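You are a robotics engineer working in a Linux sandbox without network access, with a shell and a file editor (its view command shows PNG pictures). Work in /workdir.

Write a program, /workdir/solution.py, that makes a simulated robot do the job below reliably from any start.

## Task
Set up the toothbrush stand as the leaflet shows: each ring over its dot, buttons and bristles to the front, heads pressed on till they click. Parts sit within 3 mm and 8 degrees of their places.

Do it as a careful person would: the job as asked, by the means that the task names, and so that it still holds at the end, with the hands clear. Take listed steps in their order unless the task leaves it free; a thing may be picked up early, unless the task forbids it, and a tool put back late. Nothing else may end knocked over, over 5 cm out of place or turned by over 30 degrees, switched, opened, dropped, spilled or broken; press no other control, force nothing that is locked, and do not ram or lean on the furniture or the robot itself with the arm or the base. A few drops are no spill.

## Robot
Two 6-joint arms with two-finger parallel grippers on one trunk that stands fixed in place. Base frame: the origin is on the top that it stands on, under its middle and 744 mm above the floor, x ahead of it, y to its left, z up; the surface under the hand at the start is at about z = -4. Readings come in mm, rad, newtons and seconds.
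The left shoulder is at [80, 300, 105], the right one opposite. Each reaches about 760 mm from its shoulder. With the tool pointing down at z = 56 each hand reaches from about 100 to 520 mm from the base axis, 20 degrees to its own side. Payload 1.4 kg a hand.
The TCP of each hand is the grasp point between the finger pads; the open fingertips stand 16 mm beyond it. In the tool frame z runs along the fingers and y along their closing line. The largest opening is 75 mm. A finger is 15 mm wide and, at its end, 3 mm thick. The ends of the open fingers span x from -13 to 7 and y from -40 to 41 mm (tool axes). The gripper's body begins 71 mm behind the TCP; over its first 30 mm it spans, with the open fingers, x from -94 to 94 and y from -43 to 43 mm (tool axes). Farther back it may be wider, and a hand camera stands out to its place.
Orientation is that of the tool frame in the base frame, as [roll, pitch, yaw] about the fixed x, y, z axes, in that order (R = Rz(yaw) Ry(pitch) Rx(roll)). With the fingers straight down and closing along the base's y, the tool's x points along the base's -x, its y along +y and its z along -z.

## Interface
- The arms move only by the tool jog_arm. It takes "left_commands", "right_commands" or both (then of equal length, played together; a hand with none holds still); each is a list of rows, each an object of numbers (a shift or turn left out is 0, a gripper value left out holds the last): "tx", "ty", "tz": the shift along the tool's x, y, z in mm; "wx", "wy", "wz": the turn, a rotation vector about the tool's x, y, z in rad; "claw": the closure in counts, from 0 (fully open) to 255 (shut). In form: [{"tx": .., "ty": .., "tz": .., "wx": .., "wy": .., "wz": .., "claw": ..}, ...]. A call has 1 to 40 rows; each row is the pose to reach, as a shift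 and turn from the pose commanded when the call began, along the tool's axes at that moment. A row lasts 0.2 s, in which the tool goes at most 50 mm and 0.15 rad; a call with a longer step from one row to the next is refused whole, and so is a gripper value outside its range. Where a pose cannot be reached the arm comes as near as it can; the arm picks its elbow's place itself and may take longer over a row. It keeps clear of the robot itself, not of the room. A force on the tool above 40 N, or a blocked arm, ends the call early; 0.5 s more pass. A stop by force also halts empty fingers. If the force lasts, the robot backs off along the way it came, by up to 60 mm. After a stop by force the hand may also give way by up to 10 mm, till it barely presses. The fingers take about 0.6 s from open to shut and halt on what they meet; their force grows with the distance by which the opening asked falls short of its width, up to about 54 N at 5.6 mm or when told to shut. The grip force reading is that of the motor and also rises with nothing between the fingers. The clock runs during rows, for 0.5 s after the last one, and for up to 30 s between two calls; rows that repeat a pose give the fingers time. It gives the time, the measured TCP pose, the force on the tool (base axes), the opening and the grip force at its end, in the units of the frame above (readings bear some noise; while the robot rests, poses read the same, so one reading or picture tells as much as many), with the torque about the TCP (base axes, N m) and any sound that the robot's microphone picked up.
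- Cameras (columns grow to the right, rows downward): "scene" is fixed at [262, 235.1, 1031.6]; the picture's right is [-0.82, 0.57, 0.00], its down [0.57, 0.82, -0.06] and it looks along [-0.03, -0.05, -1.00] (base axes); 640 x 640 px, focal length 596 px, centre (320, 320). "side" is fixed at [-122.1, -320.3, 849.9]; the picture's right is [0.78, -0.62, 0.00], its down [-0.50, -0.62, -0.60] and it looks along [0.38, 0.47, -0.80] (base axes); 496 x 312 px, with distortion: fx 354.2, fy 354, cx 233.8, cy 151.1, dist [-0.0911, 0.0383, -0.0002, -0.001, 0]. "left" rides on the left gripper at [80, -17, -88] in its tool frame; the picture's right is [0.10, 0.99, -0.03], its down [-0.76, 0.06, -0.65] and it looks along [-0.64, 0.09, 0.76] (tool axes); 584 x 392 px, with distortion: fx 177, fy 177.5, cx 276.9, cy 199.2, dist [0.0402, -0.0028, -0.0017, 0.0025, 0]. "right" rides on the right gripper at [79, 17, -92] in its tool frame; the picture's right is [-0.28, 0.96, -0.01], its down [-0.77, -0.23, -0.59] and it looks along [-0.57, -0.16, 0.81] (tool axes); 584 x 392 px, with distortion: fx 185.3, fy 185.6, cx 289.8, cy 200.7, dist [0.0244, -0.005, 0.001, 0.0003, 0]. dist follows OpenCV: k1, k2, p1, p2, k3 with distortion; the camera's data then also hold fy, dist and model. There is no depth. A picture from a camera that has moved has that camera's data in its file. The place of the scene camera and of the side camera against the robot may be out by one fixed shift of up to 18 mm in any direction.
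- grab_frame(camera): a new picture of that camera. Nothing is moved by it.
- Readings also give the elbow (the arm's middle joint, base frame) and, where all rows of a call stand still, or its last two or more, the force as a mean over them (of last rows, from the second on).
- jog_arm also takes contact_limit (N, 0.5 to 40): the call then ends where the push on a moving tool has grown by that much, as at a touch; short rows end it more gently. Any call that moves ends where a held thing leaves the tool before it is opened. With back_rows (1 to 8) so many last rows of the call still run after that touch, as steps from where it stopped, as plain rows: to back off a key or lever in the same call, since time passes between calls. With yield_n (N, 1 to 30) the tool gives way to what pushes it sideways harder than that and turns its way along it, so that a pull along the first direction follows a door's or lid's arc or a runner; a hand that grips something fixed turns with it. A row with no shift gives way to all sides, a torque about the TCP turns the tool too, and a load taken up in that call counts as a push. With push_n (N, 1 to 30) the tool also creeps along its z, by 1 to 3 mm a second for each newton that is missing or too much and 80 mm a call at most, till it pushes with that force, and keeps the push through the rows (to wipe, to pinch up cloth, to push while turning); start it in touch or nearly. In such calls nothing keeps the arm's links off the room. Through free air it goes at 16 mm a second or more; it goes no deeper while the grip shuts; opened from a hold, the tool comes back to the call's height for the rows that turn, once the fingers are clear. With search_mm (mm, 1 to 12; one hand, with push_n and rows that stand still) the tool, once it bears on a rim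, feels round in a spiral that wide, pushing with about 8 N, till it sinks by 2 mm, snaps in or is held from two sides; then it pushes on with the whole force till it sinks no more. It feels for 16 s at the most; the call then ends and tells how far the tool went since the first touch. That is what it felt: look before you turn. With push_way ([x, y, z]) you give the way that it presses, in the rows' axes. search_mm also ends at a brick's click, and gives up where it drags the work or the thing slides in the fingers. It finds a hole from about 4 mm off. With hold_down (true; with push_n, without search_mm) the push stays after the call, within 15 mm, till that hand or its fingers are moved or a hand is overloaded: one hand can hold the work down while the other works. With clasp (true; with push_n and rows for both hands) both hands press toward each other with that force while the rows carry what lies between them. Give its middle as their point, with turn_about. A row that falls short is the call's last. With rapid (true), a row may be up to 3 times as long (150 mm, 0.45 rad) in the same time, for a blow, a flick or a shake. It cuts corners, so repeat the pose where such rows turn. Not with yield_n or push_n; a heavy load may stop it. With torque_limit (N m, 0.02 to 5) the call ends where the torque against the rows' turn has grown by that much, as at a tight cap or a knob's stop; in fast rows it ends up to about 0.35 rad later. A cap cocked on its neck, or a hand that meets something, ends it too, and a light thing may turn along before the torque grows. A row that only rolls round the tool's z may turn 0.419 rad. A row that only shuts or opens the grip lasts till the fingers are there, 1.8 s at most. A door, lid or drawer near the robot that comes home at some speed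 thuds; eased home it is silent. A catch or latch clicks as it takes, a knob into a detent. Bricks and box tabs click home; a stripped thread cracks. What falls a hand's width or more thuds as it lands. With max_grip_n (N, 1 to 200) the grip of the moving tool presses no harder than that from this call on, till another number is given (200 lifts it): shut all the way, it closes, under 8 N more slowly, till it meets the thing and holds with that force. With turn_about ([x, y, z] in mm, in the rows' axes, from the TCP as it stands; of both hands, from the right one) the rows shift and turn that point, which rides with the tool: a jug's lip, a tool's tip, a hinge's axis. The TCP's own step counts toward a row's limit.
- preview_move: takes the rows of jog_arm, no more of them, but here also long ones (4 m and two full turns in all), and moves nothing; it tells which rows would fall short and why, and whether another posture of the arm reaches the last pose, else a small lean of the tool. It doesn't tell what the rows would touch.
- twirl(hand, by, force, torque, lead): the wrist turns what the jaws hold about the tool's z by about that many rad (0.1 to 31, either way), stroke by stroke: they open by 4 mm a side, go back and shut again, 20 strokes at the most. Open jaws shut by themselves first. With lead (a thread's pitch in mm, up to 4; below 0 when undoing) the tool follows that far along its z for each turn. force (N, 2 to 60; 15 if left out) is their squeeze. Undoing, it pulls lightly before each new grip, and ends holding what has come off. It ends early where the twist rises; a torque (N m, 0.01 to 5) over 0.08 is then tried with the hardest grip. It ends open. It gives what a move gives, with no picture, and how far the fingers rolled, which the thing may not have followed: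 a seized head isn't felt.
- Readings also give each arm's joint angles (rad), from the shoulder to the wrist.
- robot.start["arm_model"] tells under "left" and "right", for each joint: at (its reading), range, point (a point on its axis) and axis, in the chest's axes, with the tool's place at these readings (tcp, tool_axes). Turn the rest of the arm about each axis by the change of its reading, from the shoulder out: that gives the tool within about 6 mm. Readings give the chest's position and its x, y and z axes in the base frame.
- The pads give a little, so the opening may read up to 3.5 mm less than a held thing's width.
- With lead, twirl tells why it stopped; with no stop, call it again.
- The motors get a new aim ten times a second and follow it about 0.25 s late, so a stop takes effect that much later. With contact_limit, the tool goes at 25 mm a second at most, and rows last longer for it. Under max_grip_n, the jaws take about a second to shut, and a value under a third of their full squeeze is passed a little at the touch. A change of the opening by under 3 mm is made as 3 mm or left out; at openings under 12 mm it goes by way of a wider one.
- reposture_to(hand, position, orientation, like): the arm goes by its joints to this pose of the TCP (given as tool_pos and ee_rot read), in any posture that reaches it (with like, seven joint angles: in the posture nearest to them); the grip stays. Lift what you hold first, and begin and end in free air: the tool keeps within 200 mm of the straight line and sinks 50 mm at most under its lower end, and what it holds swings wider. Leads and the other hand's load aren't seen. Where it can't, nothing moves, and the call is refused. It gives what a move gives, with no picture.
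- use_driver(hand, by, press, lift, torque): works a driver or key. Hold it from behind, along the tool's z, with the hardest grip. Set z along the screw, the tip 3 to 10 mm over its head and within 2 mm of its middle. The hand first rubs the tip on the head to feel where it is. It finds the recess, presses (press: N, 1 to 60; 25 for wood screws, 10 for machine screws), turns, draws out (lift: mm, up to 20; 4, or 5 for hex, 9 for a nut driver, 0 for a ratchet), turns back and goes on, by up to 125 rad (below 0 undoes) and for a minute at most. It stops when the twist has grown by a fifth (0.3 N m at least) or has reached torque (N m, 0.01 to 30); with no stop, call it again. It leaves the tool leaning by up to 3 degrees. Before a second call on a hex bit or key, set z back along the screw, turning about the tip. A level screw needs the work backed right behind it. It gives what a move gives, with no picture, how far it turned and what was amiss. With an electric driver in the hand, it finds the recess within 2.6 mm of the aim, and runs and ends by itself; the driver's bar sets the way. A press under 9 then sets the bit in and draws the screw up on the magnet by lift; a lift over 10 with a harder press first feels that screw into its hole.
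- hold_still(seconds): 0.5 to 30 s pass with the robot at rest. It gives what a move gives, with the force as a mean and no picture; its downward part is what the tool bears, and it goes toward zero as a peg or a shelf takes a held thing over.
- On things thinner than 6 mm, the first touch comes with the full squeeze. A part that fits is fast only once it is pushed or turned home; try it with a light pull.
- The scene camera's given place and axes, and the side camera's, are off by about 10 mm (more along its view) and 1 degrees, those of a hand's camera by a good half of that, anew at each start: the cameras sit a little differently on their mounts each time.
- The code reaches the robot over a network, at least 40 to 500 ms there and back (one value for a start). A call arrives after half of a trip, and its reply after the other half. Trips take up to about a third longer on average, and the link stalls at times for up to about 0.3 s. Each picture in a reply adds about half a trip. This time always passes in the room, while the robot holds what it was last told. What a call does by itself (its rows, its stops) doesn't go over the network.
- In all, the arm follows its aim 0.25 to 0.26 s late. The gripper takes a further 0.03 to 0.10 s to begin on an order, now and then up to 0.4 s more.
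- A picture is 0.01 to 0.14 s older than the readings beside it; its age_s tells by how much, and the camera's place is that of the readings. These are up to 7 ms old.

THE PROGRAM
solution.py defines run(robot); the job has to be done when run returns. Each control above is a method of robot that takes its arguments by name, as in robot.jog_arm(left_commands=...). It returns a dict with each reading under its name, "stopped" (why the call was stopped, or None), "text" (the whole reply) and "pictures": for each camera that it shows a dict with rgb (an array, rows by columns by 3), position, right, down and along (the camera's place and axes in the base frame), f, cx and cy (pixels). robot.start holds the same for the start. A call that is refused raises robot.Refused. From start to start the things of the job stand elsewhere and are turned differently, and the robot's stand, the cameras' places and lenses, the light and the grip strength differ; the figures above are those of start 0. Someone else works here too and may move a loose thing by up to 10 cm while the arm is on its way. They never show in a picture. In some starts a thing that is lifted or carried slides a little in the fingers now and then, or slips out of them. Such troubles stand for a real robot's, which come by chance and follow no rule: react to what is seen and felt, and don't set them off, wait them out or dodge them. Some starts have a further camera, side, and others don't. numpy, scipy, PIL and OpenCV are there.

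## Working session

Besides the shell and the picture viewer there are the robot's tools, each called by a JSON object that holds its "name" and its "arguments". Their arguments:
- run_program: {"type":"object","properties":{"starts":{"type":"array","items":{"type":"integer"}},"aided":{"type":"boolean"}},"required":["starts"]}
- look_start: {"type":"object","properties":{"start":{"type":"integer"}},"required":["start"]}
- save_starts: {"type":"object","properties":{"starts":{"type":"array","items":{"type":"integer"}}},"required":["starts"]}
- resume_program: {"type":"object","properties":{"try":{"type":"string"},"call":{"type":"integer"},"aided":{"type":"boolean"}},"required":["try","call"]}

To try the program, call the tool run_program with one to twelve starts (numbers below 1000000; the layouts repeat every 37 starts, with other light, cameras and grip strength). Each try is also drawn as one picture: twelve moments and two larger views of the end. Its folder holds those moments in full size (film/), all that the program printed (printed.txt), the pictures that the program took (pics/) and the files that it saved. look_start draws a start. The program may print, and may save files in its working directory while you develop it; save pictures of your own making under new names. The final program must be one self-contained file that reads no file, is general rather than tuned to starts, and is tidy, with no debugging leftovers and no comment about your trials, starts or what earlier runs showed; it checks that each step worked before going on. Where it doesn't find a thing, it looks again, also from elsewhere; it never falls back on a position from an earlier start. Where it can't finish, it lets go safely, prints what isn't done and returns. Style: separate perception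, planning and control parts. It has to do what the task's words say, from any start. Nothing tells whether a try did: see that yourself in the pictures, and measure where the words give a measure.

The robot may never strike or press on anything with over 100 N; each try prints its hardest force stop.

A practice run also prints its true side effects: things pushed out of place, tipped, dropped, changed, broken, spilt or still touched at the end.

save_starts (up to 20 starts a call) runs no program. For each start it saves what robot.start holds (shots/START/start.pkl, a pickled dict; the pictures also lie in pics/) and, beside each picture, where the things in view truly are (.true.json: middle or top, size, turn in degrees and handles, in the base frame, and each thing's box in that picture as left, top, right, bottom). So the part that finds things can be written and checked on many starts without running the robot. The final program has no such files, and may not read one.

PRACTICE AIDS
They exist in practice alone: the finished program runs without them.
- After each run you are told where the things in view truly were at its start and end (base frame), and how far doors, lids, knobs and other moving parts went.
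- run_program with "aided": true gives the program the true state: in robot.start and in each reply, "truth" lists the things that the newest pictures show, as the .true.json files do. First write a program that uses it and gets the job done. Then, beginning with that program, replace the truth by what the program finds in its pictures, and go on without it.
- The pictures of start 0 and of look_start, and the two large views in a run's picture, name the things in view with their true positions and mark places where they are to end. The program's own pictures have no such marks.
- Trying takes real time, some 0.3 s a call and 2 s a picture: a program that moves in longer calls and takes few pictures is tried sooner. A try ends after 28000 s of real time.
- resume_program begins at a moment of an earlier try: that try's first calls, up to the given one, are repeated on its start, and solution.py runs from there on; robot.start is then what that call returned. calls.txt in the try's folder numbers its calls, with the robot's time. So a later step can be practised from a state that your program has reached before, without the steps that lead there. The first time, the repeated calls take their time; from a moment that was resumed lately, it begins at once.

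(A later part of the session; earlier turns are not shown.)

```bash
cd /workdir && cat src/00_base.py src/20_camera.py
```

```text
"""Sets up the toothbrush stand: handles, rings, heads, covers and cups, in the leaflet's order.

Lengths are in mm and angles in rad. A pose is a 4x4 matrix in the base frame.
"""
import itertools
from dataclasses import dataclass, field

import cv2
import numpy as np
from scipy import ndimage
from scipy.linalg import block_diag
from scipy.sparse import coo_matrix
from scipy.sparse.csgraph import connected_components
from scipy.spatial.transform import Rotation

HANDS = ("left", "right")
UP = np.array([0.0, 0.0, 1.0])


class Trouble(Exception):
    """A step did not work out."""


# ======================================================================================
# Geometry
# ======================================================================================

def axis_turn(axis, angle):
    """Rotation matrices about a coordinate axis; the angle may be an array."""
    angle = np.asarray(angle, float)
    i, j = (axis + 1) % 3, (axis + 2) % 3
    out = np.zeros(angle.shape + (3, 3))
    out[..., axis, axis] = 1
    out[..., i, i] = out[..., j, j] = np.cos(angle)
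    out[..., j, i] = np.sin(angle)
    out[..., i, j] = -np.sin(angle)
    return out


def rot_x(angle):
    return axis_turn(0, angle)


def rot_y(angle):
    return axis_turn(1, angle)


def rot_z(angle):
    return axis_turn(2, angle)


def rot_exp(vector):
    return Rotation.from_rotvec(np.array(vector, float)).as_matrix()


def rot_log(matrix):
    return Rotation.from_matrix(matrix).as_rotvec()


def make_pose(rotation=np.eye(3), position=(0, 0, 0)):
    rotation, position = np.asarray(rotation), np.asarray(position, float)
    out = np.zeros(np.broadcast_shapes(rotation.shape[:-2], position.shape[:-1]) + (4, 4))
    out[..., :3, :3], out[..., :3, 3], out[..., 3, 3] = rotation, position, 1
    return out


def invert(pose):
    return np.linalg.inv(pose)


def apply(pose, points):
    return np.asarray(points, float) @ pose[:3, :3].T + pose[:3, 3]


def unapply(pose, points):
    return (np.asarray(points, float) - pose[:3, 3]) @ pose[:3, :3]


def shifted(pose, shift):
    return make_pose(pose[..., :3, :3], pose[..., :3, 3] + shift)


def turned_about(point, vector):
    """The motion that turns by a rotation vector about a point."""
    rotation = rot_exp(vector)
    return make_pose(rotation, point - rotation @ point)


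def blend(first, second, shares):
    """Poses on the straight way between two poses."""
    shares = np.asarray(shares, float)[:, None]
    turn = rot_log(first[:3, :3].T @ second[:3, :3])
    return make_pose(first[:3, :3] @ rot_exp(shares * turn),
                     first[:3, 3] + shares * (second[:3, 3] - first[:3, 3]))


def norm(vectors):
    return np.linalg.norm(vectors, axis=-1)


def unit(vectors):
    return vectors / np.maximum(norm(vectors), 1e-9)[..., None]


def wrap(angle):
    return (angle + np.pi) % (2 * np.pi) - np.pi


def heading(vector):
    return np.arctan2(vector[..., 1], vector[..., 0])


def swing(source, target):
    """The shortest rotation vector that takes one direction to another."""
    cross = np.cross(source, target)
    return unit(cross) * np.arctan2(norm(cross), np.dot(source, target))


def circle(radius, height, angles):
    return np.stack(np.broadcast_arrays(radius * np.cos(angles), radius * np.sin(angles), height), -1)


def around(count):
    return (np.arange(count) + 0.5) * 2 * np.pi / count


class Kinematics:
    """One arm as its motors see it: base yaw, three pitch joints, wrist yaw and roll."""

    LINK_MASSES = (1.5, 1.0, 0.5, 1.0)

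    def __init__(self, start, hand):
        model = start["arm_model"][hand]
        chest = np.array(start["chest position"])
        points, at = np.array(model["point"]) + chest, model["at"]
        forearm = points[4] - points[3]
        side_axis = np.array(model["axis"][5])
        wrist = points[5] + side_axis * ((points[6] - points[5]) @ side_axis)
        self.base = np.array([points[0, 0], points[0, 1], points[1, 2]])
        self.lengths = (norm((points[1] - points[0])[:2]), norm(points[3] - points[1]),
                        norm(forearm), norm(wrist - points[4]))
        self.bend = at[1] + at[3] - np.arctan2(norm(forearm[:2]), forearm[2])
        self.tip = np.array(model["tool_axes"]) @ (np.array(model["tcp"]) + chest - wrist)
        ranges = np.array(model["range"])
        self.limits = np.array([sorted(ranges[0] * np.sign(model["axis"][0][2])), ranges[1], ranges[3],
                                ranges[4], ranges[5] - np.pi / 2, ranges[6]])

    def frames(self, q):
        """A point on each joint's axis, the axes and the tool's pose."""
        q = np.moveaxis(np.asarray(q, float), -1, 0)
        yaw = rot_z(q[0])
        shoulder = self.base + yaw[..., 0] * self.lengths[0]
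        elbow = shoulder + (yaw @ rot_y(q[1]))[..., 2] * self.lengths[1]
        knuckle = elbow + (yaw @ rot_y(q[1] + q[2] - self.bend))[..., 2] * self.lengths[2]
        pitch = yaw @ rot_y(q[1] + q[2] + q[3])
        wrist = knuckle + pitch[..., 2] * self.lengths[3]
        tool = pitch @ rot_x(q[4]) @ rot_z(q[5])
        points = np.stack([np.broadcast_to(self.base, wrist.shape), shoulder, elbow, knuckle, wrist, wrist], -2)
        axes = np.stack([yaw[..., 2], yaw[..., 1], yaw[..., 1], yaw[..., 1], pitch[..., 0], tool[..., 2]], -2)
        return points, axes, make_pose(tool, wrist + tool @ self.tip)

    def pose(self, q):
        return self.frames(q)[2]

    def solve(self, pose):
        """Joint angles for tool poses; NaN where they are out of reach."""
        offset, upper, fore, link = self.lengths
        wrist = pose[..., :3, 3] - pose[..., :3, :3] @ self.tip - self.base
        yaw = heading(wrist)
        local = rot_z(-yaw) @ pose[..., :3, :3]
        side = -np.arcsin(np.clip(local[..., 1, 2], -1, 1))
        pitch = np.arctan2(local[..., 0, 2], local[..., 2, 2]) % (2 * np.pi)
        roll = heading((rot_x(-side) @ rot_y(-pitch) @ local)[..., 0])
        out = norm(wrist[..., :2]) - offset - link * np.sin(pitch)
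        up = wrist[..., 2] - link * np.cos(pitch)
        cosine = (out ** 2 + up ** 2 - upper ** 2 - fore ** 2) / (2 * upper * fore)
        fold = np.arccos(np.where(abs(cosine) < 1, cosine, np.nan))
        lift = np.arctan2(out, up) - np.arctan2(fore * np.sin(fold), upper + fore * cosine)
        return np.stack([yaw, lift, fold + self.bend, pitch - lift - fold - self.bend, side, roll], -1)

    def slack(self, q):
        """How far postures are from the nearest joint limit or from full stretch."""
        room = np.minimum(q - self.limits[:, 0], self.limits[:, 1] - q).min(-1)
        return np.nan_to_num(np.minimum(room, q[..., 2] - self.bend - 0.25), nan=-1.0)

    def gravity(self, q):
        """Rough torques of the arm's own weight on its joints, in N m."""
        points, axes, tool = self.frames(q)
        centres = [(points[1] + points[2]) / 2, (points[2] + points[3]) / 2,
                   (points[3] + 3 * points[4]) / 4, points[4] + tool[:3, :3] @ [6, 0, 52]]
        torques = np.zeros(6)
        for last, mass, centre in zip((2, 3, 4, 6), self.LINK_MASSES, centres):
            moments = np.cross(centre - points[:last], -9.81e-3 * mass * UP)
            torques[:last] += (axes[:last] * moments).sum(1)
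        return torques


# ======================================================================================
# Perception: cameras and their calibration
# ======================================================================================

class View:
    """A picture with the lens and the pose of the camera that took it."""

    def __init__(self, name, picture):
        self.name = name
        self.rgb = np.ascontiguousarray(picture["rgb"], dtype=np.uint8)
        self.focal = np.array([picture["f"], picture.get("fy", picture["f"])], float)
        self.centre = np.array([picture["cx"], picture["cy"]], float) - 0.5
        self.distortion = np.array(picture.get("dist", np.zeros(5)), float)
        axes = np.array([picture["right"], picture["down"], picture["along"]]).T
        self.pose = make_pose(Rotation.from_matrix(axes).as_matrix(), picture["position"])
        self.size = np.array(self.rgb.shape[1::-1])
        self.blocked = np.zeros(self.rgb.shape[:2], bool)
        self.posture = None
        self.tool = None

    @property
    def eye(self):
        return self.pose[:3, 3]

    def project(self, points):
        local = unapply(self.pose, points)
        flat = local[..., :2] / np.maximum(local[..., 2:], 1e-3)
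        widest = 0.65 * norm(self.size / self.focal)
        flat = flat * np.minimum(1, widest / np.maximum(norm(flat), 1e-9))[..., None]
        x, y = flat[..., 0], flat[..., 1]
        k1, k2, p1, p2, k3 = self.distortion
        r = x * x + y * y
        gain = 1 + r * (k1 + r * (k2 + r * k3))
        bent = np.stack([x * gain + 2 * p1 * x * y + p2 * (r + 2 * x * x),
                         y * gain + p1 * (r + 2 * y * y) + 2 * p2 * x * y], -1)
        return bent * self.focal + self.centre

    def straighten(self, pixels):
        """Pixels as coordinates on the undistorted plane at unit depth."""
        bent = (np.asarray(pixels, float).reshape(-1, 1, 2) - self.centre) / self.focal
        stop = (cv2.TERM_CRITERIA_COUNT, 20, 0)
        return cv2.undistortPointsIter(bent, np.eye(3), self.distortion, None, None, stop)[:, 0]

    def rays(self, pixels):
        flat = self.straighten(pixels)
        return unit(np.c_[flat, np.ones(len(flat))]) @ self.pose[:3, :3].T

    def on_level(self, pixels, height):
        rays = self.rays(pixels)
        return self.eye + rays * ((height - self.eye[2]) / np.minimum(rays[:, 2:], -1e-3))

    def shows(self, pixels, margin=2):
        """Which pixels lie inside the picture and clear of the robot."""
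        inside = ((pixels >= margin) & (pixels <= self.size - 1 - margin)).all(-1)
        return inside & ~self.lookup(self.blocked, pixels)

    def lookup(self, image, pixels):
        index = np.clip(np.rint(pixels), 0, self.size - 1).astype(int)
        return image[index[..., 1], index[..., 0]]

    def colours(self, pixels):
        """Colours between pixels, for a two-dimensional array of places."""
        pixels = pixels.astype(np.float32)
        return cv2.remap(self.rgb.astype(np.float32), pixels[..., 0], pixels[..., 1], cv2.INTER_CUBIC,
                         borderMode=cv2.BORDER_REPLICATE)

    def pixel_size(self, point):
        return max(unapply(self.pose, point)[2], 20.0) / self.focal[0]


@dataclass
class Posture:
    """Joint readings, and how far the commands pull ahead of them."""
    joints: np.ndarray
    pull: np.ndarray


class ArmCalibration:
    """Where an arm's fingers and camera truly are for given joint readings.

    The values are the joints' offsets, their sag per N m, their backlash, the error of the
    camera's mount and that of the arm's foot.
    """

    EXPECTED = np.r_[np.zeros(6), 1e-3 * np.array([0, 0.6, 1.5, 5, 8, 0, -2.8, -0.6, -0.5, -0.5, -1.7, -1.2]),
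                     np.zeros(12)]
    SPREAD = np.r_[1e-3 * np.array([8, 8, 10, 25, 25, 25, 0.01, 0.4, 1, 4, 8, 1, 0.7, 0.3, 0.3, 0.5, 0.6, 0.5]),
                   5, 5, 10, 0.012, 0.012, 0.012, 3, 3, 2, 0.004, 0.004, 0.001]
    SCATTER = 1e-3 * np.array([1.2, 0.6, 0.7, 1.2, 1.2, 1.2])
    REST_PULL = 1e-3 * np.array([0, -1, 1, -2, 0, 0])

    def __init__(self, kinematics, mount):
        self.kinematics = kinematics
        self.stated_mount = mount
        self.values = self.EXPECTED.copy()
        self.grip = np.eye(4)

    @property
    def mount(self):
        return self.stated_mount @ make_pose(rot_exp(self.values[21:24]), self.values[18:21])

    @property
    def foot(self):
        base = self.kinematics.base
        return shifted(turned_about(base, self.values[27:30]), self.values[24:27])

    def joint_terms(self, posture):
        side = np.clip((posture.pull - self.REST_PULL) / 0.004, -1, 1)
        return np.hstack([np.eye(6), np.diag(self.kinematics.gravity(posture.joints)), np.diag(side)])

    def true_joints(self, posture):
        return posture.joints + self.joint_terms(posture) @ self.values[:18]

    def tool_at(self, joints):
        return self.foot @ self.kinematics.pose(joints) @ self.grip

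    def joints_for(self, tool):
        return self.kinematics.solve(invert(self.foot) @ tool @ invert(self.grip))

    def camera_in_tool(self):
        return invert(self.grip) @ self.mount

    def camera_with_slopes(self, posture, scatter):
        """The camera's pose, and its shift and turn per calibration value and per joint."""
        points, axes, flange = self.kinematics.frames(self.true_joints(posture) + scatter)
        camera = self.foot @ flange @ self.mount
        eye, rotation = camera[:3, 3], camera[:3, :3]
        by_joint = np.vstack([np.cross(axes, eye - points).T, axes.T])
        by_foot = np.eye(6)
        by_foot[:3, 3:] = np.cross(np.eye(3), eye - self.kinematics.base).T
        by_value = np.hstack([by_joint @ self.joint_terms(posture), np.kron(np.eye(2), rotation), by_foot])
        return camera, by_value, by_joint


def match_features(views):
    """Picture features, as rows of view index and undistorted place, and pairs that look alike."""
    sift = cv2.SIFT_create(nfeatures=900, contrastThreshold=0.02, enable_precise_upscale=True)
    features, looks = [], []
    for index, view in enumerate(views):
        free = cv2.erode((~view.blocked).astype(np.uint8), np.ones((11, 11)))
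        keys, look = sift.detectAndCompute(cv2.cvtColor(view.rgb, cv2.COLOR_RGB2GRAY), free)
        if len(keys) > 10:
            features.append(np.c_[np.full(len(keys), index), view.straighten([key.pt for key in keys])])
            looks.append(np.sqrt(look / look.sum(1, keepdims=True)))
    firsts = np.cumsum([0] + [len(look) for look in looks])
    pairs = []
    for i, j in itertools.combinations(range(len(looks)), 2):
        likeness = looks[i] @ looks[j].T
        rows, best = np.arange(len(likeness)), likeness.argmax(1)
        top = likeness[rows, best]
        mutual = top >= likeness.max(0)[best]
        likeness[rows, best] = 0
        good = mutual & (1 - top < 0.45 * (1 - likeness.max(1)))
        pairs.append(np.c_[rows[good] + firsts[i], best[good] + firsts[j]])
    return np.vstack(features), np.vstack(pairs)


def link_tracks(views, features, pairs, tolerance):
    """Landmarks from those pairs whose rays meet; returns sightings, their landmarks and the places."""
    owner = features[:, 0].astype(int)
    poses = np.array([view.pose for view in views])[owner]
    eyes = poses[:, :3, 3]
    rays = unit(np.einsum("nij,nj->ni", poses[:, :3, :3], np.c_[features[:, 1:], np.ones(len(owner))]))
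    a, b = pairs.T
    baseline = unit(eyes[b] - eyes[a])
    miss = abs((unit(np.cross(baseline, rays[a])) * rays[b]).sum(1))
    converge = ((rays[a] - rays[b]) * baseline).sum(1) > -tolerance
    a, b = pairs[(miss < tolerance) & converge].T
    count, track = connected_components(coo_matrix((np.ones(len(a)), (a, b)), (len(owner),) * 2), False)
    across = np.eye(3) - rays[:, :, None] * rays[:, None, :]
    normal, right = np.zeros((count, 3, 3)), np.zeros((count, 3))
    np.add.at(normal, track, across)
    np.add.at(right, track, np.einsum("nij,nj->ni", across, eyes))
    places = np.linalg.solve(normal + 1e-9 * np.eye(3), right[..., None])[..., 0]
    sizes = np.bincount(track)
    agrees = norm(unit(places[track] - eyes) - rays) < 2 * tolerance
    sound = (np.bincount(track, agrees) >= np.maximum(3, 0.7 * sizes))
    sound &= np.linalg.eigvalsh(normal)[:, 0] > 0.003 * sizes
    keep = sound[track] & agrees & (norm(places[track] - eyes) > 60)
    used, track = np.unique(track[keep], return_inverse=True)
    return features[keep], track, places[used]


def adjust_bundle(views, calibrations, sightings, track, places, scatter, first_width):
    """Fits calibration values, each picture's joint scatter and the landmarks to the sightings."""
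    owner, count, marks = sightings[:, 0].astype(int), len(views), len(places)
    size = len(ArmCalibration.EXPECTED)
    focal = np.array([view.focal[0] for view in views])[owner, None]
    prior = 1 / np.r_[np.tile(ArmCalibration.SPREAD, 2), np.tile(ArmCalibration.SCATTER, count)] ** 2
    for width in np.maximum(first_width * 0.7 ** np.arange(14), 0.5):
        chain = np.zeros((6 * count, len(prior)))
        for i, view in enumerate(views):
            view.pose, by_value, by_joint = calibrations[view.name].camera_with_slopes(view.posture, scatter[i])
            first = size * HANDS.index(view.name)
            chain[6 * i:6 * i + 6, first:first + size] = by_value
            chain[6 * i:6 * i + 6, 2 * size + 6 * i:2 * size + 6 * i + 6] = by_joint
        poses = np.array([view.pose for view in views])[owner]
        offsets = places[track] - poses[:, :3, 3]
        local = np.einsum("nji,nj->ni", poses[:, :3, :3], offsets)
        depth = np.maximum(local[:, 2:], 20)
        errors = (local[:, :2] / depth - sightings[:, 1:]) * focal
        weights = 1 / (1 + (norm(errors) / width) ** 2) / max(width, 0.6) ** 2
        lens = np.concatenate([np.broadcast_to(np.eye(2), (len(local), 2, 2)), -(local[:, :2] / depth)[..., None]], 2)
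        by_place = (lens * (focal / depth)[..., None]) @ poses[:, :3, :3].transpose(0, 2, 1)
        slopes = np.concatenate([-by_place, np.cross(by_place, offsets[:, None]), by_place], 2)
        blocks = slopes.transpose(0, 2, 1) @ slopes * weights[:, None, None]
        pulls = np.einsum("nki,nk,n->ni", slopes, errors, weights)
        own, mixed = np.zeros((count, 6, 6)), np.zeros((count, marks, 6, 3))
        mark_blocks = np.tile(1e-5 * np.eye(3), (marks, 1, 1))
        view_pull, mark_pull = np.zeros((count, 6)), np.zeros((marks, 3))
        np.add.at(own, owner, blocks[:, :6, :6])
        np.add.at(mixed, (owner, track), blocks[:, :6, 6:])
        np.add.at(mark_blocks, track, blocks[:, 6:, 6:])
        np.add.at(view_pull, owner, pulls[:, :6])
        np.add.at(mark_pull, track, pulls[:, 6:])
        mark_inverse = np.linalg.inv(mark_blocks)
        scaled = (mixed @ mark_inverse).transpose(0, 2, 1, 3).reshape(6 * count, -1)
        mixed = mixed.transpose(0, 2, 1, 3).reshape(6 * count, -1)
        reduced = block_diag(*own) - scaled @ mixed.T
        strain = np.concatenate([calibrations[hand].values - ArmCalibration.EXPECTED for hand in HANDS]
                                + [scatter.ravel()])
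        step = -np.linalg.solve(chain.T @ reduced @ chain + np.diag(prior),
                                chain.T @ (view_pull.ravel() - scaled @ mark_pull.ravel()) + prior * strain)
        mark_pull += (mixed.T @ (chain @ step)).reshape(-1, 3)
        places -= np.einsum("nij,nj->ni", mark_inverse, mark_pull)
        for k, hand in enumerate(HANDS):
            calibrations[hand].values += step[k * size:(k + 1) * size]
        scatter += step[2 * size:].reshape(-1, 6)
    return norm(errors)


def calibrate_arms(views, calibrations):
    """Calibrates both arms from hand pictures of the still scene; returns the sound landmarks."""
    features, pairs = match_features(views)
    scatter = np.zeros((len(views), 6))
    for tolerance, width in ((0.07, 10.0), (0.012, 2.0), (0.006, 0.5)):
        sightings, track, places = link_tracks(views, features, pairs, tolerance)
        errors = adjust_bundle(views, calibrations, sightings, track, places, scatter, width)
    debug("calibration", len(places), len(errors), np.median(errors), scatter.std(0) * 1e3)
    return places[np.bincount(track, errors < 0.8) >= 4]
```

```bash
cd /workdir && cat src/22_edges.py src/50_arm.py dev/lib.py dev/common.py solution.py
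```

```text
# ======================================================================================
# Perception: fitting outlines to the edges in pictures
# ======================================================================================

def find_edges(view, points, tangents, reach):
    """Looks across projected outline points for the nearest strong edge.

    Returns the edges' pixels, the directions of the search and a weight for each.
    """
    pixels = view.project(points)
    along = unit(view.project(points + 0.1 * tangents) - pixels)
    across = along[:, ::-1] * [1, -1]
    steps = np.arange(-np.ceil(2 * reach) - 2, np.ceil(2 * reach) + 3) / 2
    line = pixels[:, None] + steps[:, None] * across[:, None]
    strips = view.colours(np.hstack([line + side * along[:, None] for side in (-0.8, 0, 0.8)]))
    profile = strips.reshape(len(points), 3, len(steps), 3).mean(1)
    slope = norm(profile[:, 2:] - profile[:, :-2])
    before, here, after, steps = slope[:, :-2], slope[:, 1:-1], slope[:, 2:], steps[2:-2]
    score = np.sqrt(here) * ((here >= before) & (here > after)) * np.exp(-0.5 * (steps / reach) ** 2)
    pick = np.arange(len(points)), score.argmax(1)
    before, here, after = before[pick], here[pick], after[pick]
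    offset = steps[pick[1]] + np.clip(0.25 * (after - before) / np.maximum(2 * here - before - after, 1e-6), -0.3, 0.3)
    weight = (score[pick] > 0) * view.shows(pixels) * np.clip((here - 4) / 14, 0, 1)
    return pixels + offset[:, None] * across, across, weight


# ======================================================================================
# Control: one arm
# ======================================================================================

class Arm:
    """Moves one soft arm. Tool poses that go in and out are true ones, not those of the motors."""

    ROWS_PER_CALL = 40
    STIFFNESS = np.array([80.0, 80.0, 80.0, 10.0, 10.0, 10.0])

    def __init__(self, robot, hand):
        self.robot, self.hand = robot, hand
        self.kinematics = Kinematics(robot.start, hand)
        self.reading = robot.start
        self.command = self.joints
        picture = robot.start["pictures"].get(hand) or self.picture()
        self.calibration = ArmCalibration(self.kinematics, invert(self.read_pose) @ View(hand, picture).pose)
        self.drag = 1e-3 * np.array([[6, 8, 11, 11, 7, 7], [-6, -10, -10, -15, -7, -7]])
        self.heard = []

    @property
    def read_pose(self):
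        rotation = Rotation.from_euler("xyz", self.reading[self.hand + "_ee_rot"]).as_matrix()
        return make_pose(rotation, self.reading[self.hand + "_tool_pos"])

    @property
    def joints(self):
        return self.kinematics.solve(self.read_pose)

    @property
    def posture(self):
        return Posture(self.joints, self.command - self.joints)

    @property
    def true_joints(self):
        return self.calibration.true_joints(self.posture)

    @property
    def tool(self):
        return self.calibration.tool_at(self.true_joints)

    @property
    def opening(self):
        return self.reading[self.hand + "_gripper_width"]

    @property
    def force(self):
        return np.array(self.reading.get(self.hand + "_mean force", self.reading[self.hand + "_wrist_force"]))

    def picture(self):
        return self.robot.grab_frame(camera=self.hand)["pictures"][self.hand]

    def look(self):
        view = View(self.hand, self.picture())
        joints = self.kinematics.solve(view.pose @ invert(self.calibration.stated_mount))
        view.posture = Posture(joints, self.command - joints)
        view.tool = self.calibration.tool_at(self.calibration.true_joints(view.posture))
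        view.pose = view.tool @ self.calibration.camera_in_tool()
        view.opening = self.opening
        view.blocked = ndimage.binary_dilation(view.rgb.mean(2) < 0)
        view.blocked[200:] = True
        return view

    def note(self, reply):
        self.reading = reply
        if reply.get("stopped"):
            debug("STOPPED", reply["stopped"])
            self.command = self.joints

    def rest(self, seconds=0.5):
        self.note(self.robot.hold_still(seconds=seconds))

    def anchor(self):
        """Makes the commanded pose known again, by asking for the present pose outright."""
        pose = self.read_pose
        reply = self.robot.reposture_to(hand=self.hand, position=pose[:3, 3].tolist(),
                                        orientation=self.reading[self.hand + "_ee_rot"],
                                        like=self.reading[self.hand + "_joint angles"])
        self.command = self.kinematics.solve(pose)
        self.note(reply)

    def play(self, commands, opening=None, **options):
        """Sends motor postures, one a row. Returns whether they all ran."""
        for first in range(0, len(commands), self.ROWS_PER_CALL):
            batch = np.array(commands[first:first + self.ROWS_PER_CALL])
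            steps = invert(self.kinematics.pose(self.command)) @ self.kinematics.pose(batch)
            rows = [dict(zip(("tx", "ty", "tz", "wx", "wy", "wz"), row))
                    for row in np.hstack([steps[:, :3, 3], rot_log(steps[:, :3, :3])]).tolist()]
            if opening is not None:
                for row in rows:
                    row["claw"] = float(np.clip((76 - opening) / 0.3, 0, 255))
            self.command = batch[-1]
            self.note(self.robot.jog_arm(**{self.hand + "_commands": rows}, **options))
            if self.reading.get("stopped"):
                return False
        return True

    def rows_between(self, first, last, stride):
        """Postures from one to another, so spaced that the tool goes one stride in each row."""
        poses = self.kinematics.pose(np.linspace(first, last, 9))
        steps = invert(poses[:-1]) @ poses[1:]
        length = 8 * np.maximum(norm(steps[:, :3, 3]), 330 * norm(rot_log(steps[:, :3, :3]))).max()
        return list(np.linspace(first, last, int(length / stride) + 2)[1:])

    def command_for(self, target, motion):
        """The motor command that brings the true joints to a target against their friction."""
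        share = np.clip(0.5 + motion / 0.003, 0, 1)
        pull = share * self.drag[0] + (1 - share) * self.drag[1]
        return 2 * target - self.calibration.true_joints(Posture(target, pull)) + pull

    def follow(self, waypoints, stride=35.0, dwell=3):
        """Moves through true joint postures, and learns the joints' friction from where it ends."""
        here, command, rows = self.true_joints, self.command, []
        for target in waypoints:
            motion, here = target - here, target
            rows += self.rows_between(command, self.command_for(target, motion), stride)
            command = rows[-1]
        if not self.play(rows + [command] * dwell):
            raise Trouble(f"the {self.hand} arm was stopped: {self.reading['stopped']}")
        pull = self.command - self.joints
        for side, moved in enumerate((motion > 0.004, motion < -0.004)):
            sound = moved & (abs(pull - self.drag[side]) < 0.02) & (dwell >= 3)
            self.drag[side] += 0.4 * sound * (pull - self.drag[side])

    def settle(self, tool, point=(0, 0, 0), tolerance=0.7, tries=5):
        """Nudges the tool until a point that rides with it is where the tool pose asks."""
        for _ in range(tries):
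            miss = norm(apply(self.tool, point) - apply(tool, point))
            debug("   settle", apply(self.tool, point) - apply(tool, point), (self.true_joints - self.calibration.joints_for(tool)) * 1e3)
            if miss < tolerance and norm(rot_log(self.tool[:3, :3].T @ tool[:3, :3])) < 0.012:
                return
            self.follow([self.calibration.joints_for(tool)])

    def glide(self, tool, stride=12.0, dwell=3):
        """Moves the tool along a straight line."""
        here = self.tool
        length = max(norm(tool[:3, 3] - here[:3, 3]), 150 * norm(rot_log(here[:3, :3].T @ tool[:3, :3])))
        waypoints = self.calibration.joints_for(blend(here, tool, np.linspace(0, 1, int(length / 12) + 2)[1:]))
        if self.kinematics.slack(waypoints).min() < 0:
            raise Trouble(f"a straight move is out of the {self.hand} arm's reach")
        self.follow(waypoints, stride, dwell)

    def set_opening(self, opening, **options):
        self.play([self.command] * 3, opening, **options)
"dev: loads all src parts into one namespace"
import glob,sys,os
sys.path.insert(0,'/workdir/dev')
from common import *
np.set_printoptions(precision=2,suppress=True,linewidth=170)
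def debug(*a,**k): print(*a)
for _f in sorted(glob.glob('/workdir/src/*.py')): exec(compile(open(_f).read(),_f,'exec'))
def rd(r,h): return make_pose(Rotation.from_euler('xyz',r[h+'_ee_rot']).as_matrix(),r[h+'_tool_pos'])
def oldviews(run):
    s=load(int(run.split('start')[1])); cal={}
    for h in HANDS: cal[h]=ArmCalibration(Kinematics(s,h),invert(rd(s,h))@View(h,s['pictures'][h]).pose)
    V=[]
    for e in runpics(run):
        if e['cam'] not in HANDS: continue
        v=View(e['cam'],e['pic']); k=cal[v.name].kinematics; q=k.solve(v.pose@invert(cal[v.name].stated_mount))
        v.posture=Posture(q,k.solve(e['cmd'])-q); v.width=e['state'][v.name+'_gripper_width']; V.append(v)
    for h in HANDS:
        m=np.percentile([v.rgb.mean(2) for v in V if v.name==h],60,axis=0)<85
        for v in V:
            if v.name==h: v.blocked=m
    return V,cal
from scipy.optimize import least_squares
def calviews(run):
    V,cal=oldviews(run); P,vals,X=pickle.load(open(f'/workdir/dev/cal_{run}.pkl','rb'))
    for v,p in zip(V,P): v.pose=p; v.blocked=ndimage.binary_dilation(v.blocked,iterations=4)
    for h in HANDS: cal[h].values=vals[h]
    return V,cal,X
def dimfit(model,x0,views,reaches=(6,4,3,2,1.5,1.5,1.2),sig=None):
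    "model(dict,view)->points,tangents,visible"
    names=list(x0); x=np.array([x0[n] for n in names],float); xs=x.copy(); sg=np.array([(sig or {}).get(n,30) for n in names])
    for reach in reaches:
        ob=[]
        for v in views:
            p,t,vis=model(dict(zip(names,x)),v); e,a,w=find_edges(v,p,t,reach); ob.append((v,e,a,np.sqrt(w*vis)))
        f=lambda x:np.concatenate([(((v.project(model(dict(zip(names,x)),v)[0])-e)*a).sum(1)*w)[w>0] for v,e,a,w in ob]+[np.repeat((x-xs)/sg/10,100)])
        r=least_squares(f,x,loss='cauchy',f_scale=reach/4,max_nfev=10); x=r.x
    print('med',np.median(abs(r.fun[:-100*len(x)])),len(r.fun)-100*len(x),{n:round(float(a),2) for n,a in zip(names,x)})
    return dict(zip(names,x))
def overlay(v,pts,size=500,pad=8,extra=()):
    u=v.project(pts); ok=((u>0)&(u<v.size)).all(1); u0=u[ok] if ok.any() else np.array([[0,0],v.size])
    c=(u0.min(0)+u0.max(0))/2; h=(u0.max(0)-u0.min(0)).max()/2+pad; s=size/(2*h)*(-1 if v.name in HANDS else 1)
    M=np.array([[s,0,size/2-s*c[0]],[0,s,size/2-s*c[1]]]); im=cv2.warpAffine(v.rgb,M,(size,size),flags=cv2.INTER_CUBIC)
    for uu,col in [(u,(0,255,0))]+[(v.project(e),(255,0,0)) for e in extra]:
        for p in uu*s+M[:,2]: cv2.circle(im,(int(p[0]*8),int(p[1]*8)),7,col,-1,cv2.LINE_AA,3)
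    return im
def sideview(v,base,w,z0,z1,res=0.25,grid=10,axis=UP):
    base=np.array(base,float); t=unit(np.cross(base-v.eye,axis)); x,z=np.meshgrid(np.arange(-w,w,res),np.arange(z1,z0,-res))
    im=np.clip(v.colours(v.project(base+x[...,None]*t+z[...,None]*axis)),0,255).astype(np.uint8)
    for zz in np.arange(np.ceil(z0/grid)*grid,z1,grid):
        r=min(int(round((z1-zz)/res)),len(im)-1); im[r,::4]=(0,255,0); cv2.putText(im,str(int(zz)),(0,r),0,0.35,(0,255,0),1)
    for xx in np.arange(np.ceil(-w/grid)*grid,w,grid): im[::4,int(round((xx+w)/res))]=(0,255,0)
    return im
def tool_rot(az,pitch,roll=0.): return rot_z(az)@rot_y(np.pi-pitch)@rot_z(roll)
def tpose(A,p,pitch,daz=0,roll=0,az=None):
    p=np.array(p,float); return make_pose(tool_rot(heading(p-A.kinematics.base)+daz if az is None else az,pitch,roll),p)
def jgo(A,T,**k):
    q=A.calibration.joints_for(T); assert A.kinematics.slack(q)>0.02,(q,T[:3,3]); A.follow([q],**k)
def devarms(robot,run):
    vals=pickle.load(open(f'/workdir/dev/cal_{run}.pkl','rb'))[1]; AA=[Arm(robot,h) for h in HANDS]
    for A in AA:
        A.calibration.values=vals[A.hand]; p=A.tool[:3,3]
        jgo(A,tpose(A,p+[-5,0,60],0.3),dwell=0); jgo(A,tpose(A,p+[-40,0,140],0.6)); A.anchor()
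    return AA
def tr(A,name,near):
    c=[t for t in A.reading['truth'] if t['name'].endswith(name)]
    t=min(c,key=lambda t:norm(np.array(t['centre'])-near)); return t
def trs(A,name,near):
    try: t=tr(A,name,near); return f"{name} {t['centre']} yaw {t['yaw']} tilt {t['tilt']} z {t['foot_top_z']}"
    except Exception: return name+' ?'
def extra(A): return {k:v for k,v in A.reading.items() if not k.startswith(('left_','right_','chest','left joints','right joints')) and k not in('text','t','truth','pictures','stopped')}
import json,pickle,glob,os,numpy as np
def starts(): return sorted(int(os.path.basename(p)) for p in glob.glob('/workdir/shots/*') if os.path.exists(p+'/start.pkl'))
def load(i): return pickle.load(open(f'/workdir/shots/{i}/start.pkl','rb'))
def truth(i):
    out={}
    for f in glob.glob(f'/workdir/shots/{i}/pics/*.true.json'):
        for t in json.load(open(f))['things']:
            out[(t['name'],tuple(t['centre']))]=t
    return list(out.values())
import cv2
from PIL import Image
def montage(ims,cols,path,scale=1,labels=None):
    ims=[np.ascontiguousarray(i) for i in ims]
    if scale!=1: ims=[cv2.resize(i,None,fx=scale,fy=scale,interpolation=cv2.INTER_CUBIC if scale>1 else cv2.INTER_AREA) for i in ims]
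    h=max(i.shape[0] for i in ims); w=max(i.shape[1] for i in ims); rows=-(-len(ims)//cols)
    W=np.zeros((rows*h,cols*w,3),np.uint8)
    for k,i in enumerate(ims):
        W[(k//cols)*h:(k//cols)*h+i.shape[0],(k%cols)*w:(k%cols)*w+i.shape[1]]=i
        if labels is not None: cv2.putText(W,str(labels[k]),((k%cols)*w+3,(k//cols)*h+14),0,0.5,(0,255,0),1)
    Image.fromarray(W).save('/workdir/pics/'+path)
def runpics(run): return [e for e in pickle.load(open(f'/workdir/runs/{run}/log.pkl','rb')) if e['kind']=='pic']
import sys; sys.path.insert(0,'/workdir/dev')
import lib; from lib import *
lib.debug=lambda *a:None
def run(robot):
    L,R=devarms(robot,'005_start0'); V=[]
    S=make_pose(rot_z(np.radians(-97.3)),[277.6,99.2,5]); sock=apply(S,[0,14,0])
    def snap(tag,both=True):
        for A,B in((L,R),(R,L)):
            v=A.look(); v.tag=tag; v.other=(B.tool,B.opening,B.true_joints); v.truth=A.reading['truth']; V.append(v)
        pickle.dump(V,open('views.pkl','wb'))
    def pick(A,name,T,op,up=70,grip=200):
        A.set_opening(op); jgo(A,shifted(T,[0,0,up])); A.glide(T); A.settle(T,tolerance=1); snap(name+' pre'); print(trs(A,name,T[:3,3]))
        A.set_opening(0,max_grip_n=grip); A.rest(); print('grip',A.opening,A.reading[A.hand+'_gripper_force'],A.force,trs(A,name,T[:3,3]))
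        A.glide(shifted(T,[0,0,up])); print('lifted',A.tool[:3,3],A.opening,A.force,trs(A,name,A.tool[:3,3]),extra(A)); snap(name+' lifted')
    def put(A,name,T,depth,op,fmax=6,step=3):
        jgo(A,shifted(T,[0,0,25])); A.glide(T); A.settle(T); snap(name+' over'); print('over',A.tool[:3,3]-T[:3,3],trs(A,name,A.tool[:3,3])); f0=A.force
        for dz in np.arange(step,depth,step):
            A.follow([A.calibration.joints_for(shifted(T,[0,0,-dz]))],dwell=2); print('  ',dz,A.tool[:3,3]-T[:3,3],A.force-f0,trs(A,name,A.tool[:3,3]),extra(A))
            if (A.force-f0)[2]>fmax or extra(A): break
        snap(name+' in'); A.follow([A.true_joints]); A.set_opening(op); print('open',trs(A,name,A.tool[:3,3]),extra(A)); p=A.tool[:3,3]; A.glide(shifted(T,[0,0,35])); print('done',trs(A,name,p)); snap(name+' done')
    jgo(R,tpose(R,[280,-20,200],0.5,az=np.radians(80)))
    # handle: front is at -157, wanted 172.7
    az=0.3; pick(L,'handle',tpose(L,[272,417,5+100],0.5,az=az),45)
    jgo(L,tpose(L,[290,260,230],0.5)); T=tpose(L,[*sock[:2],45+8+100],0.5,az=az-np.radians(30.3)); put(L,'handle',T,50,42)
    jgo(L,tpose(L,[300,260,230],0.5))
    T=tpose(L,[331,289,5+4],0.4,az=0); off=T[:3,:3]@[0,0,12]; pick(L,'pink ring',shifted(T,-off+[0,0,1]),40,grip=15)
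    jgo(L,tpose(L,[300,260,220],0.4)); T=tpose(L,[*sock[:2],185],0.4,az=-0.3); put(L,'pink ring',shifted(T,-T[:3,:3]@[0,0,12]),46,34)
    jgo(L,tpose(L,[200,190,250],0.6,az=np.radians(-50)))
    # head: front at 100, wanted 172.7
    jgo(R,tpose(R,[280,-200,220],0.5)); az=0.; pick(R,'head',tpose(R,[265,-234,5+30],0.7,az=az),38,up=90)
    jgo(R,tpose(R,[280,-150,240],0.55)); put(R,'head',tpose(R,[*sock[:2],181+30],0.7,az=az+np.radians(72.7)),85,38,fmax=30)
    jgo(R,tpose(R,[330,-80,260],0.6)); T=tpose(R,[430,-11,5+24],0.7,az=0.9); pick(R,'cover',T,42,up=100,grip=10)
    jgo(R,tpose(R,[330,-80,270],0.6)); put(R,'cover',tpose(R,[*sock[:2],235+24],0.7,az=1.0),45,38)
    jgo(R,tpose(R,[330,-120,270],0.6)); pick(R,'cup',tpose(R,[438,-122,5+62],0.4,az=0.6),75,up=60,grip=15)
    put(R,'cup',tpose(R,[*apply(S,[126,0,0])[:2],36+62],0.4,az=1.3),30,70)
    jgo(R,tpose(R,[230,-40,270],0.6)); snap('end')
```

```bash
cd /workdir && cat runs/008_start0/calls.txt | cut -c1-160 | sed -n 1,400p | awk 'NR<8 || /grab/' | head -70; grep -n "" runs/008_start0/printed.txt | sed -n 40,90p | cut -c1-220
```

```text
1 1.6 s jog_arm
2 3.5 s jog_arm
3 4.4 s reposture_to
4 5.9 s jog_arm
5 7.8 s jog_arm
6 8.7 s reposture_to
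7 12.8 s jog_arm
12 21.4 s grab_frame
13 21.7 s grab_frame
17 27.6 s grab_frame
18 27.9 s grab_frame
27 42.3 s grab_frame
28 42.6 s grab_frame
41 58.5 s grab_frame
42 58.8 s grab_frame
46 64.8 s grab_frame
47 65.1 s grab_frame
53 75.7 s grab_frame
54 76.0 s grab_frame
58 82.8 s grab_frame
59 83.1 s grab_frame
68 97.8 s grab_frame
69 98.1 s grab_frame
83 115.6 s grab_frame
84 115.9 s grab_frame
88 121.7 s grab_frame
89 122.0 s grab_frame
97 138.4 s grab_frame
98 138.7 s grab_frame
102 144.8 s grab_frame
103 145.1 s grab_frame
112 160.6 s grab_frame
113 160.9 s grab_frame
142 197.7 s grab_frame
143 198.0 s grab_frame
147 205.0 s grab_frame
148 205.3 s grab_frame
157 221.1 s grab_frame
158 221.4 s grab_frame
162 228.8 s grab_frame
163 229.2 s grab_frame
172 243.8 s grab_frame
173 244.1 s grab_frame
180 252.2 s grab_frame
181 252.5 s grab_frame
185 258.3 s grab_frame
186 258.6 s grab_frame
191 268.3 s grab_frame
192 268.6 s grab_frame
196 275.9 s grab_frame
197 276.2 s grab_frame
205 288.8 s grab_frame
206 289.1 s grab_frame
213 297.7 s grab_frame
214 298.0 s grab_frame
218 303.6 s grab_frame
219 303.9 s grab_frame
221 306.5 s grab_frame
222 306.8 s grab_frame
40:lifted [ 265.04 -235.57  123.31] 12.9 [ 0.02 -0.62 -1.08] head [263.0, -235.0, 129.0] yaw -169.0 tilt 2 z [92.0, 167.0] {}
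41:over [-0.58  0.23 -1.17] head [286.0, 99.0, 217.0] yaw -96.0 tilt 2 z [179.0, 254.0]
42:   3 [-0.59  0.04 -5.93] [0.35 1.27 1.17] head [286.0, 98.0, 212.0] yaw -96.0 tilt 2 z [174.0, 249.0] {}
43:   6 [-0.08  0.14 -7.2 ] [0.63 0.95 1.35] head [286.0, 99.0, 210.0] yaw -96.0 tilt 2 z [173.0, 248.0] {}
44:   9 [ -0.72  -0.75 -11.19] [0.6  0.79 1.29] head [287.0, 97.0, 206.0] yaw -96.0 tilt 2 z [169.0, 244.0] {}
45:   12 [ -0.18  -0.36 -13.34] [0.61 1.27 1.24] head [287.0, 98.0, 204.0] yaw -96.0 tilt 2 z [167.0, 242.0] {}
46:   15 [  0.21   0.82 -14.29] [0.54 1.37 1.65] head [287.0, 99.0, 204.0] yaw -96.0 tilt 1 z [166.0, 241.0] {}
47:   18 [  0.54   1.67 -14.4 ] [0.43 0.59 1.91] head [287.0, 100.0, 203.0] yaw -96.0 tilt 1 z [166.0, 240.0] {}
48:   21 [  0.89   3.06 -15.5 ] [-0.24  0.01  3.6 ] head [288.0, 101.0, 203.0] yaw -96.0 tilt 1 z [166.0, 240.0] {}
49:   24 [  2.39   4.38 -15.66] [-0.36 -0.24  2.95] head [289.0, 103.0, 203.0] yaw -96.0 tilt 1 z [166.0, 240.0] {}
50:   27 [  2.48   6.14 -16.72] [-0.22 -0.21  4.91] head [290.0, 105.0, 202.0] yaw -96.0 tilt 1 z [165.0, 239.0] {}
51:   30 [  3.22   5.34 -16.68] [0.31 0.69 4.32] head [289.0, 104.0, 202.0] yaw -96.0 tilt 2 z [164.0, 239.0] {}
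52:   33 [  3.5    7.3  -17.97] [ 0.1  -0.31  5.74] head [291.0, 106.0, 201.0] yaw -96.0 tilt 2 z [163.0, 238.0] {}
53:   36 [  3.54   8.13 -18.5 ] [-0.6  -0.47  5.65] head [291.0, 106.0, 201.0] yaw -96.0 tilt 3 z [163.0, 238.0] {}
54:   39 [  5.63  10.82 -18.83] [-0.51 -0.26  7.02] head [293.0, 109.0, 200.0] yaw -96.0 tilt 4 z [163.0, 237.0] {}
55:   42 [  5.83  11.32 -19.06] [-0.7  -0.5   7.68] head [293.0, 110.0, 200.0] yaw -96.0 tilt 4 z [163.0, 237.0] {}
56:   45 [  5.93  11.71 -19.27] [-0.94 -0.64  7.74] head [293.0, 110.0, 200.0] yaw -96.0 tilt 4 z [162.0, 237.0] {}
57:   48 [  6.04  11.91 -19.6 ] [-1.11 -1.2   8.46] head [293.0, 110.0, 200.0] yaw -96.0 tilt 5 z [162.0, 237.0] {}
58:   51 [  6.12  12.2  -20.02] [-1.37 -1.18  9.05] head [293.0, 110.0, 200.0] yaw -96.0 tilt 5 z [162.0, 237.0] {}
59:   54 [  6.22  12.4  -20.35] [-1.35 -1.9   9.6 ] head [294.0, 110.0, 199.0] yaw -96.0 tilt 5 z [162.0, 237.0] {}
60:   57 [  6.11  12.69 -20.66] [-1.76 -2.29 10.06] head [294.0, 111.0, 199.0] yaw -96.0 tilt 6 z [162.0, 237.0] {}
61:   60 [  6.02  12.98 -21.08] [-1.72 -2.72 10.91] head [294.0, 111.0, 199.0] yaw -96.0 tilt 6 z [161.0, 237.0] {}
62:   63 [  6.72  13.27 -21.5 ] [-2.2  -3.28 11.4 ] head [294.0, 111.0, 199.0] yaw -96.0 tilt 6 z [161.0, 237.0] {}
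63:   66 [  6.51  13.79 -21.73] [-2.36 -3.78 11.74] head [294.0, 112.0, 199.0] yaw -96.0 tilt 7 z [161.0, 236.0] {}
64:   69 [  6.71  13.87 -21.96] [-2.3  -4.5  12.54] head [294.0, 112.0, 198.0] yaw -96.0 tilt 7 z [161.0, 236.0] {}
65:   72 [  6.91  14.17 -22.18] [-2.57 -4.66 12.89] head [295.0, 112.0, 198.0] yaw -96.0 tilt 7 z [160.0, 236.0] {}
66:   75 [  6.7   14.27 -22.5 ] [-3.   -5.58 13.3 ] head [295.0, 112.0, 198.0] yaw -96.0 tilt 8 z [160.0, 236.0] {}
67:   78 [  7.    14.07 -22.9 ] [-3.44 -5.42 14.73] head [295.0, 112.0, 198.0] yaw -96.0 tilt 8 z [160.0, 236.0] {}
68:   81 [  7.    14.26 -23.02] [-3.73 -6.28 14.98] head [295.0, 112.0, 198.0] yaw -96.0 tilt 8 z [160.0, 236.0] {}
69:   84 [  7.8   16.55 -24.12] [-3.46 -5.56 14.38] head [297.0, 116.0, 198.0] yaw -96.0 tilt 1 z [161.0, 235.0] {}
70:open head [286.0, 96.0, 197.0] yaw -95.0 tilt 6 z [159.0, 235.0] {}
71:done head [286.0, 94.0, 197.0] yaw -95.0 tilt 7 z [159.0, 235.0]
72:cover [430.0, -11.0, 19.0] yaw -177.0 tilt 0 z [5.0, 33.0]
73:grip 22.8 9.0 [-1.05 -0.52  0.2 ] cover [430.0, -11.0, 19.0] yaw -177.0 tilt 1 z [5.0, 33.0]
74:lifted [430.33 -13.98 126.85] 22.8 [-0.25 -0.05 -1.19] cover [428.0, -12.0, 116.0] yaw -177.0 tilt 0 z [102.0, 130.0] {}
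75:over [-0.44 -0.52  1.6 ] cover [288.0, 97.0, 248.0] yaw -171.0 tilt 1 z [234.0, 263.0]
76:   3 [0.28 2.31 2.27] [1.51 3.41 3.66] cover [288.0, 101.0, 248.0] yaw -170.0 tilt 1 z [234.0, 263.0] {}
77:   6 [1.04 3.2  2.11] [1.43 3.45 4.71] cover [288.0, 102.0, 249.0] yaw -170.0 tilt 1 z [234.0, 263.0] {}
78:   9 [1.8  4.03 1.97] [1.43 3.37 4.97] cover [289.0, 103.0, 249.0] yaw -171.0 tilt 2 z [234.0, 263.0] {}
79:   12 [2.24 5.17 2.36] [1.24 3.18 5.14] cover [290.0, 104.0, 249.0] yaw -171.0 tilt 3 z [234.0, 264.0] {}
80:   15 [1.55 3.21 2.02] [1.15 2.82 5.12] cover [289.0, 103.0, 249.0] yaw -171.0 tilt 3 z [234.0, 264.0] {}
81:   18 [3.9  8.37 0.48] [0.43 1.95 7.16] cover [292.0, 107.0, 248.0] yaw -169.0 tilt 3 z [233.0, 263.0] {}
82:open cover [364.0, 72.0, 16.0] yaw 33.0 tilt 89 z [1.0, 32.0] {'heard': 'thud'}
83:done cover [365.0, 72.0, 16.0] yaw 35.0 tilt 90 z [2.0, 31.0]
84:cup [438.0, -122.0, 44.0] yaw -122.0 tilt 0 z [5.0, 83.0]
85:grip 51.7 9.6 [0.29 0.21 1.06] cup [438.0, -122.0, 44.0] yaw -122.0 tilt 1 z [5.0, 84.0]
86:lifted [ 436.6  -122.76  121.84] 51.7 [-1.02 -0.22 -1.21] cup [434.0, -123.0, 99.0] yaw -122.0 tilt 2 z [59.0, 139.0] {}
87:over [ 0.31 -0.36 -0.74] cup [260.0, -26.0, 72.0] yaw -82.0 tilt 2 z [32.0, 112.0]
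88:   3 [ 0.11 -0.68 -2.65] [0.09 0.43 1.02] cup [260.0, -27.0, 69.0] yaw -82.0 tilt 2 z [29.0, 109.0] {}
89:   6 [ 0.69 -0.9  -4.9 ] [-0.54 -0.43  0.86] cup [261.0, -27.0, 67.0] yaw -82.0 tilt 2 z [27.0, 107.0] {}
90:   9 [ 0.17 -0.43 -9.23] [-0.17 -0.14  1.04] cup [261.0, -26.0, 63.0] yaw -82.0 tilt 2 z [23.0, 103.0] {}
```

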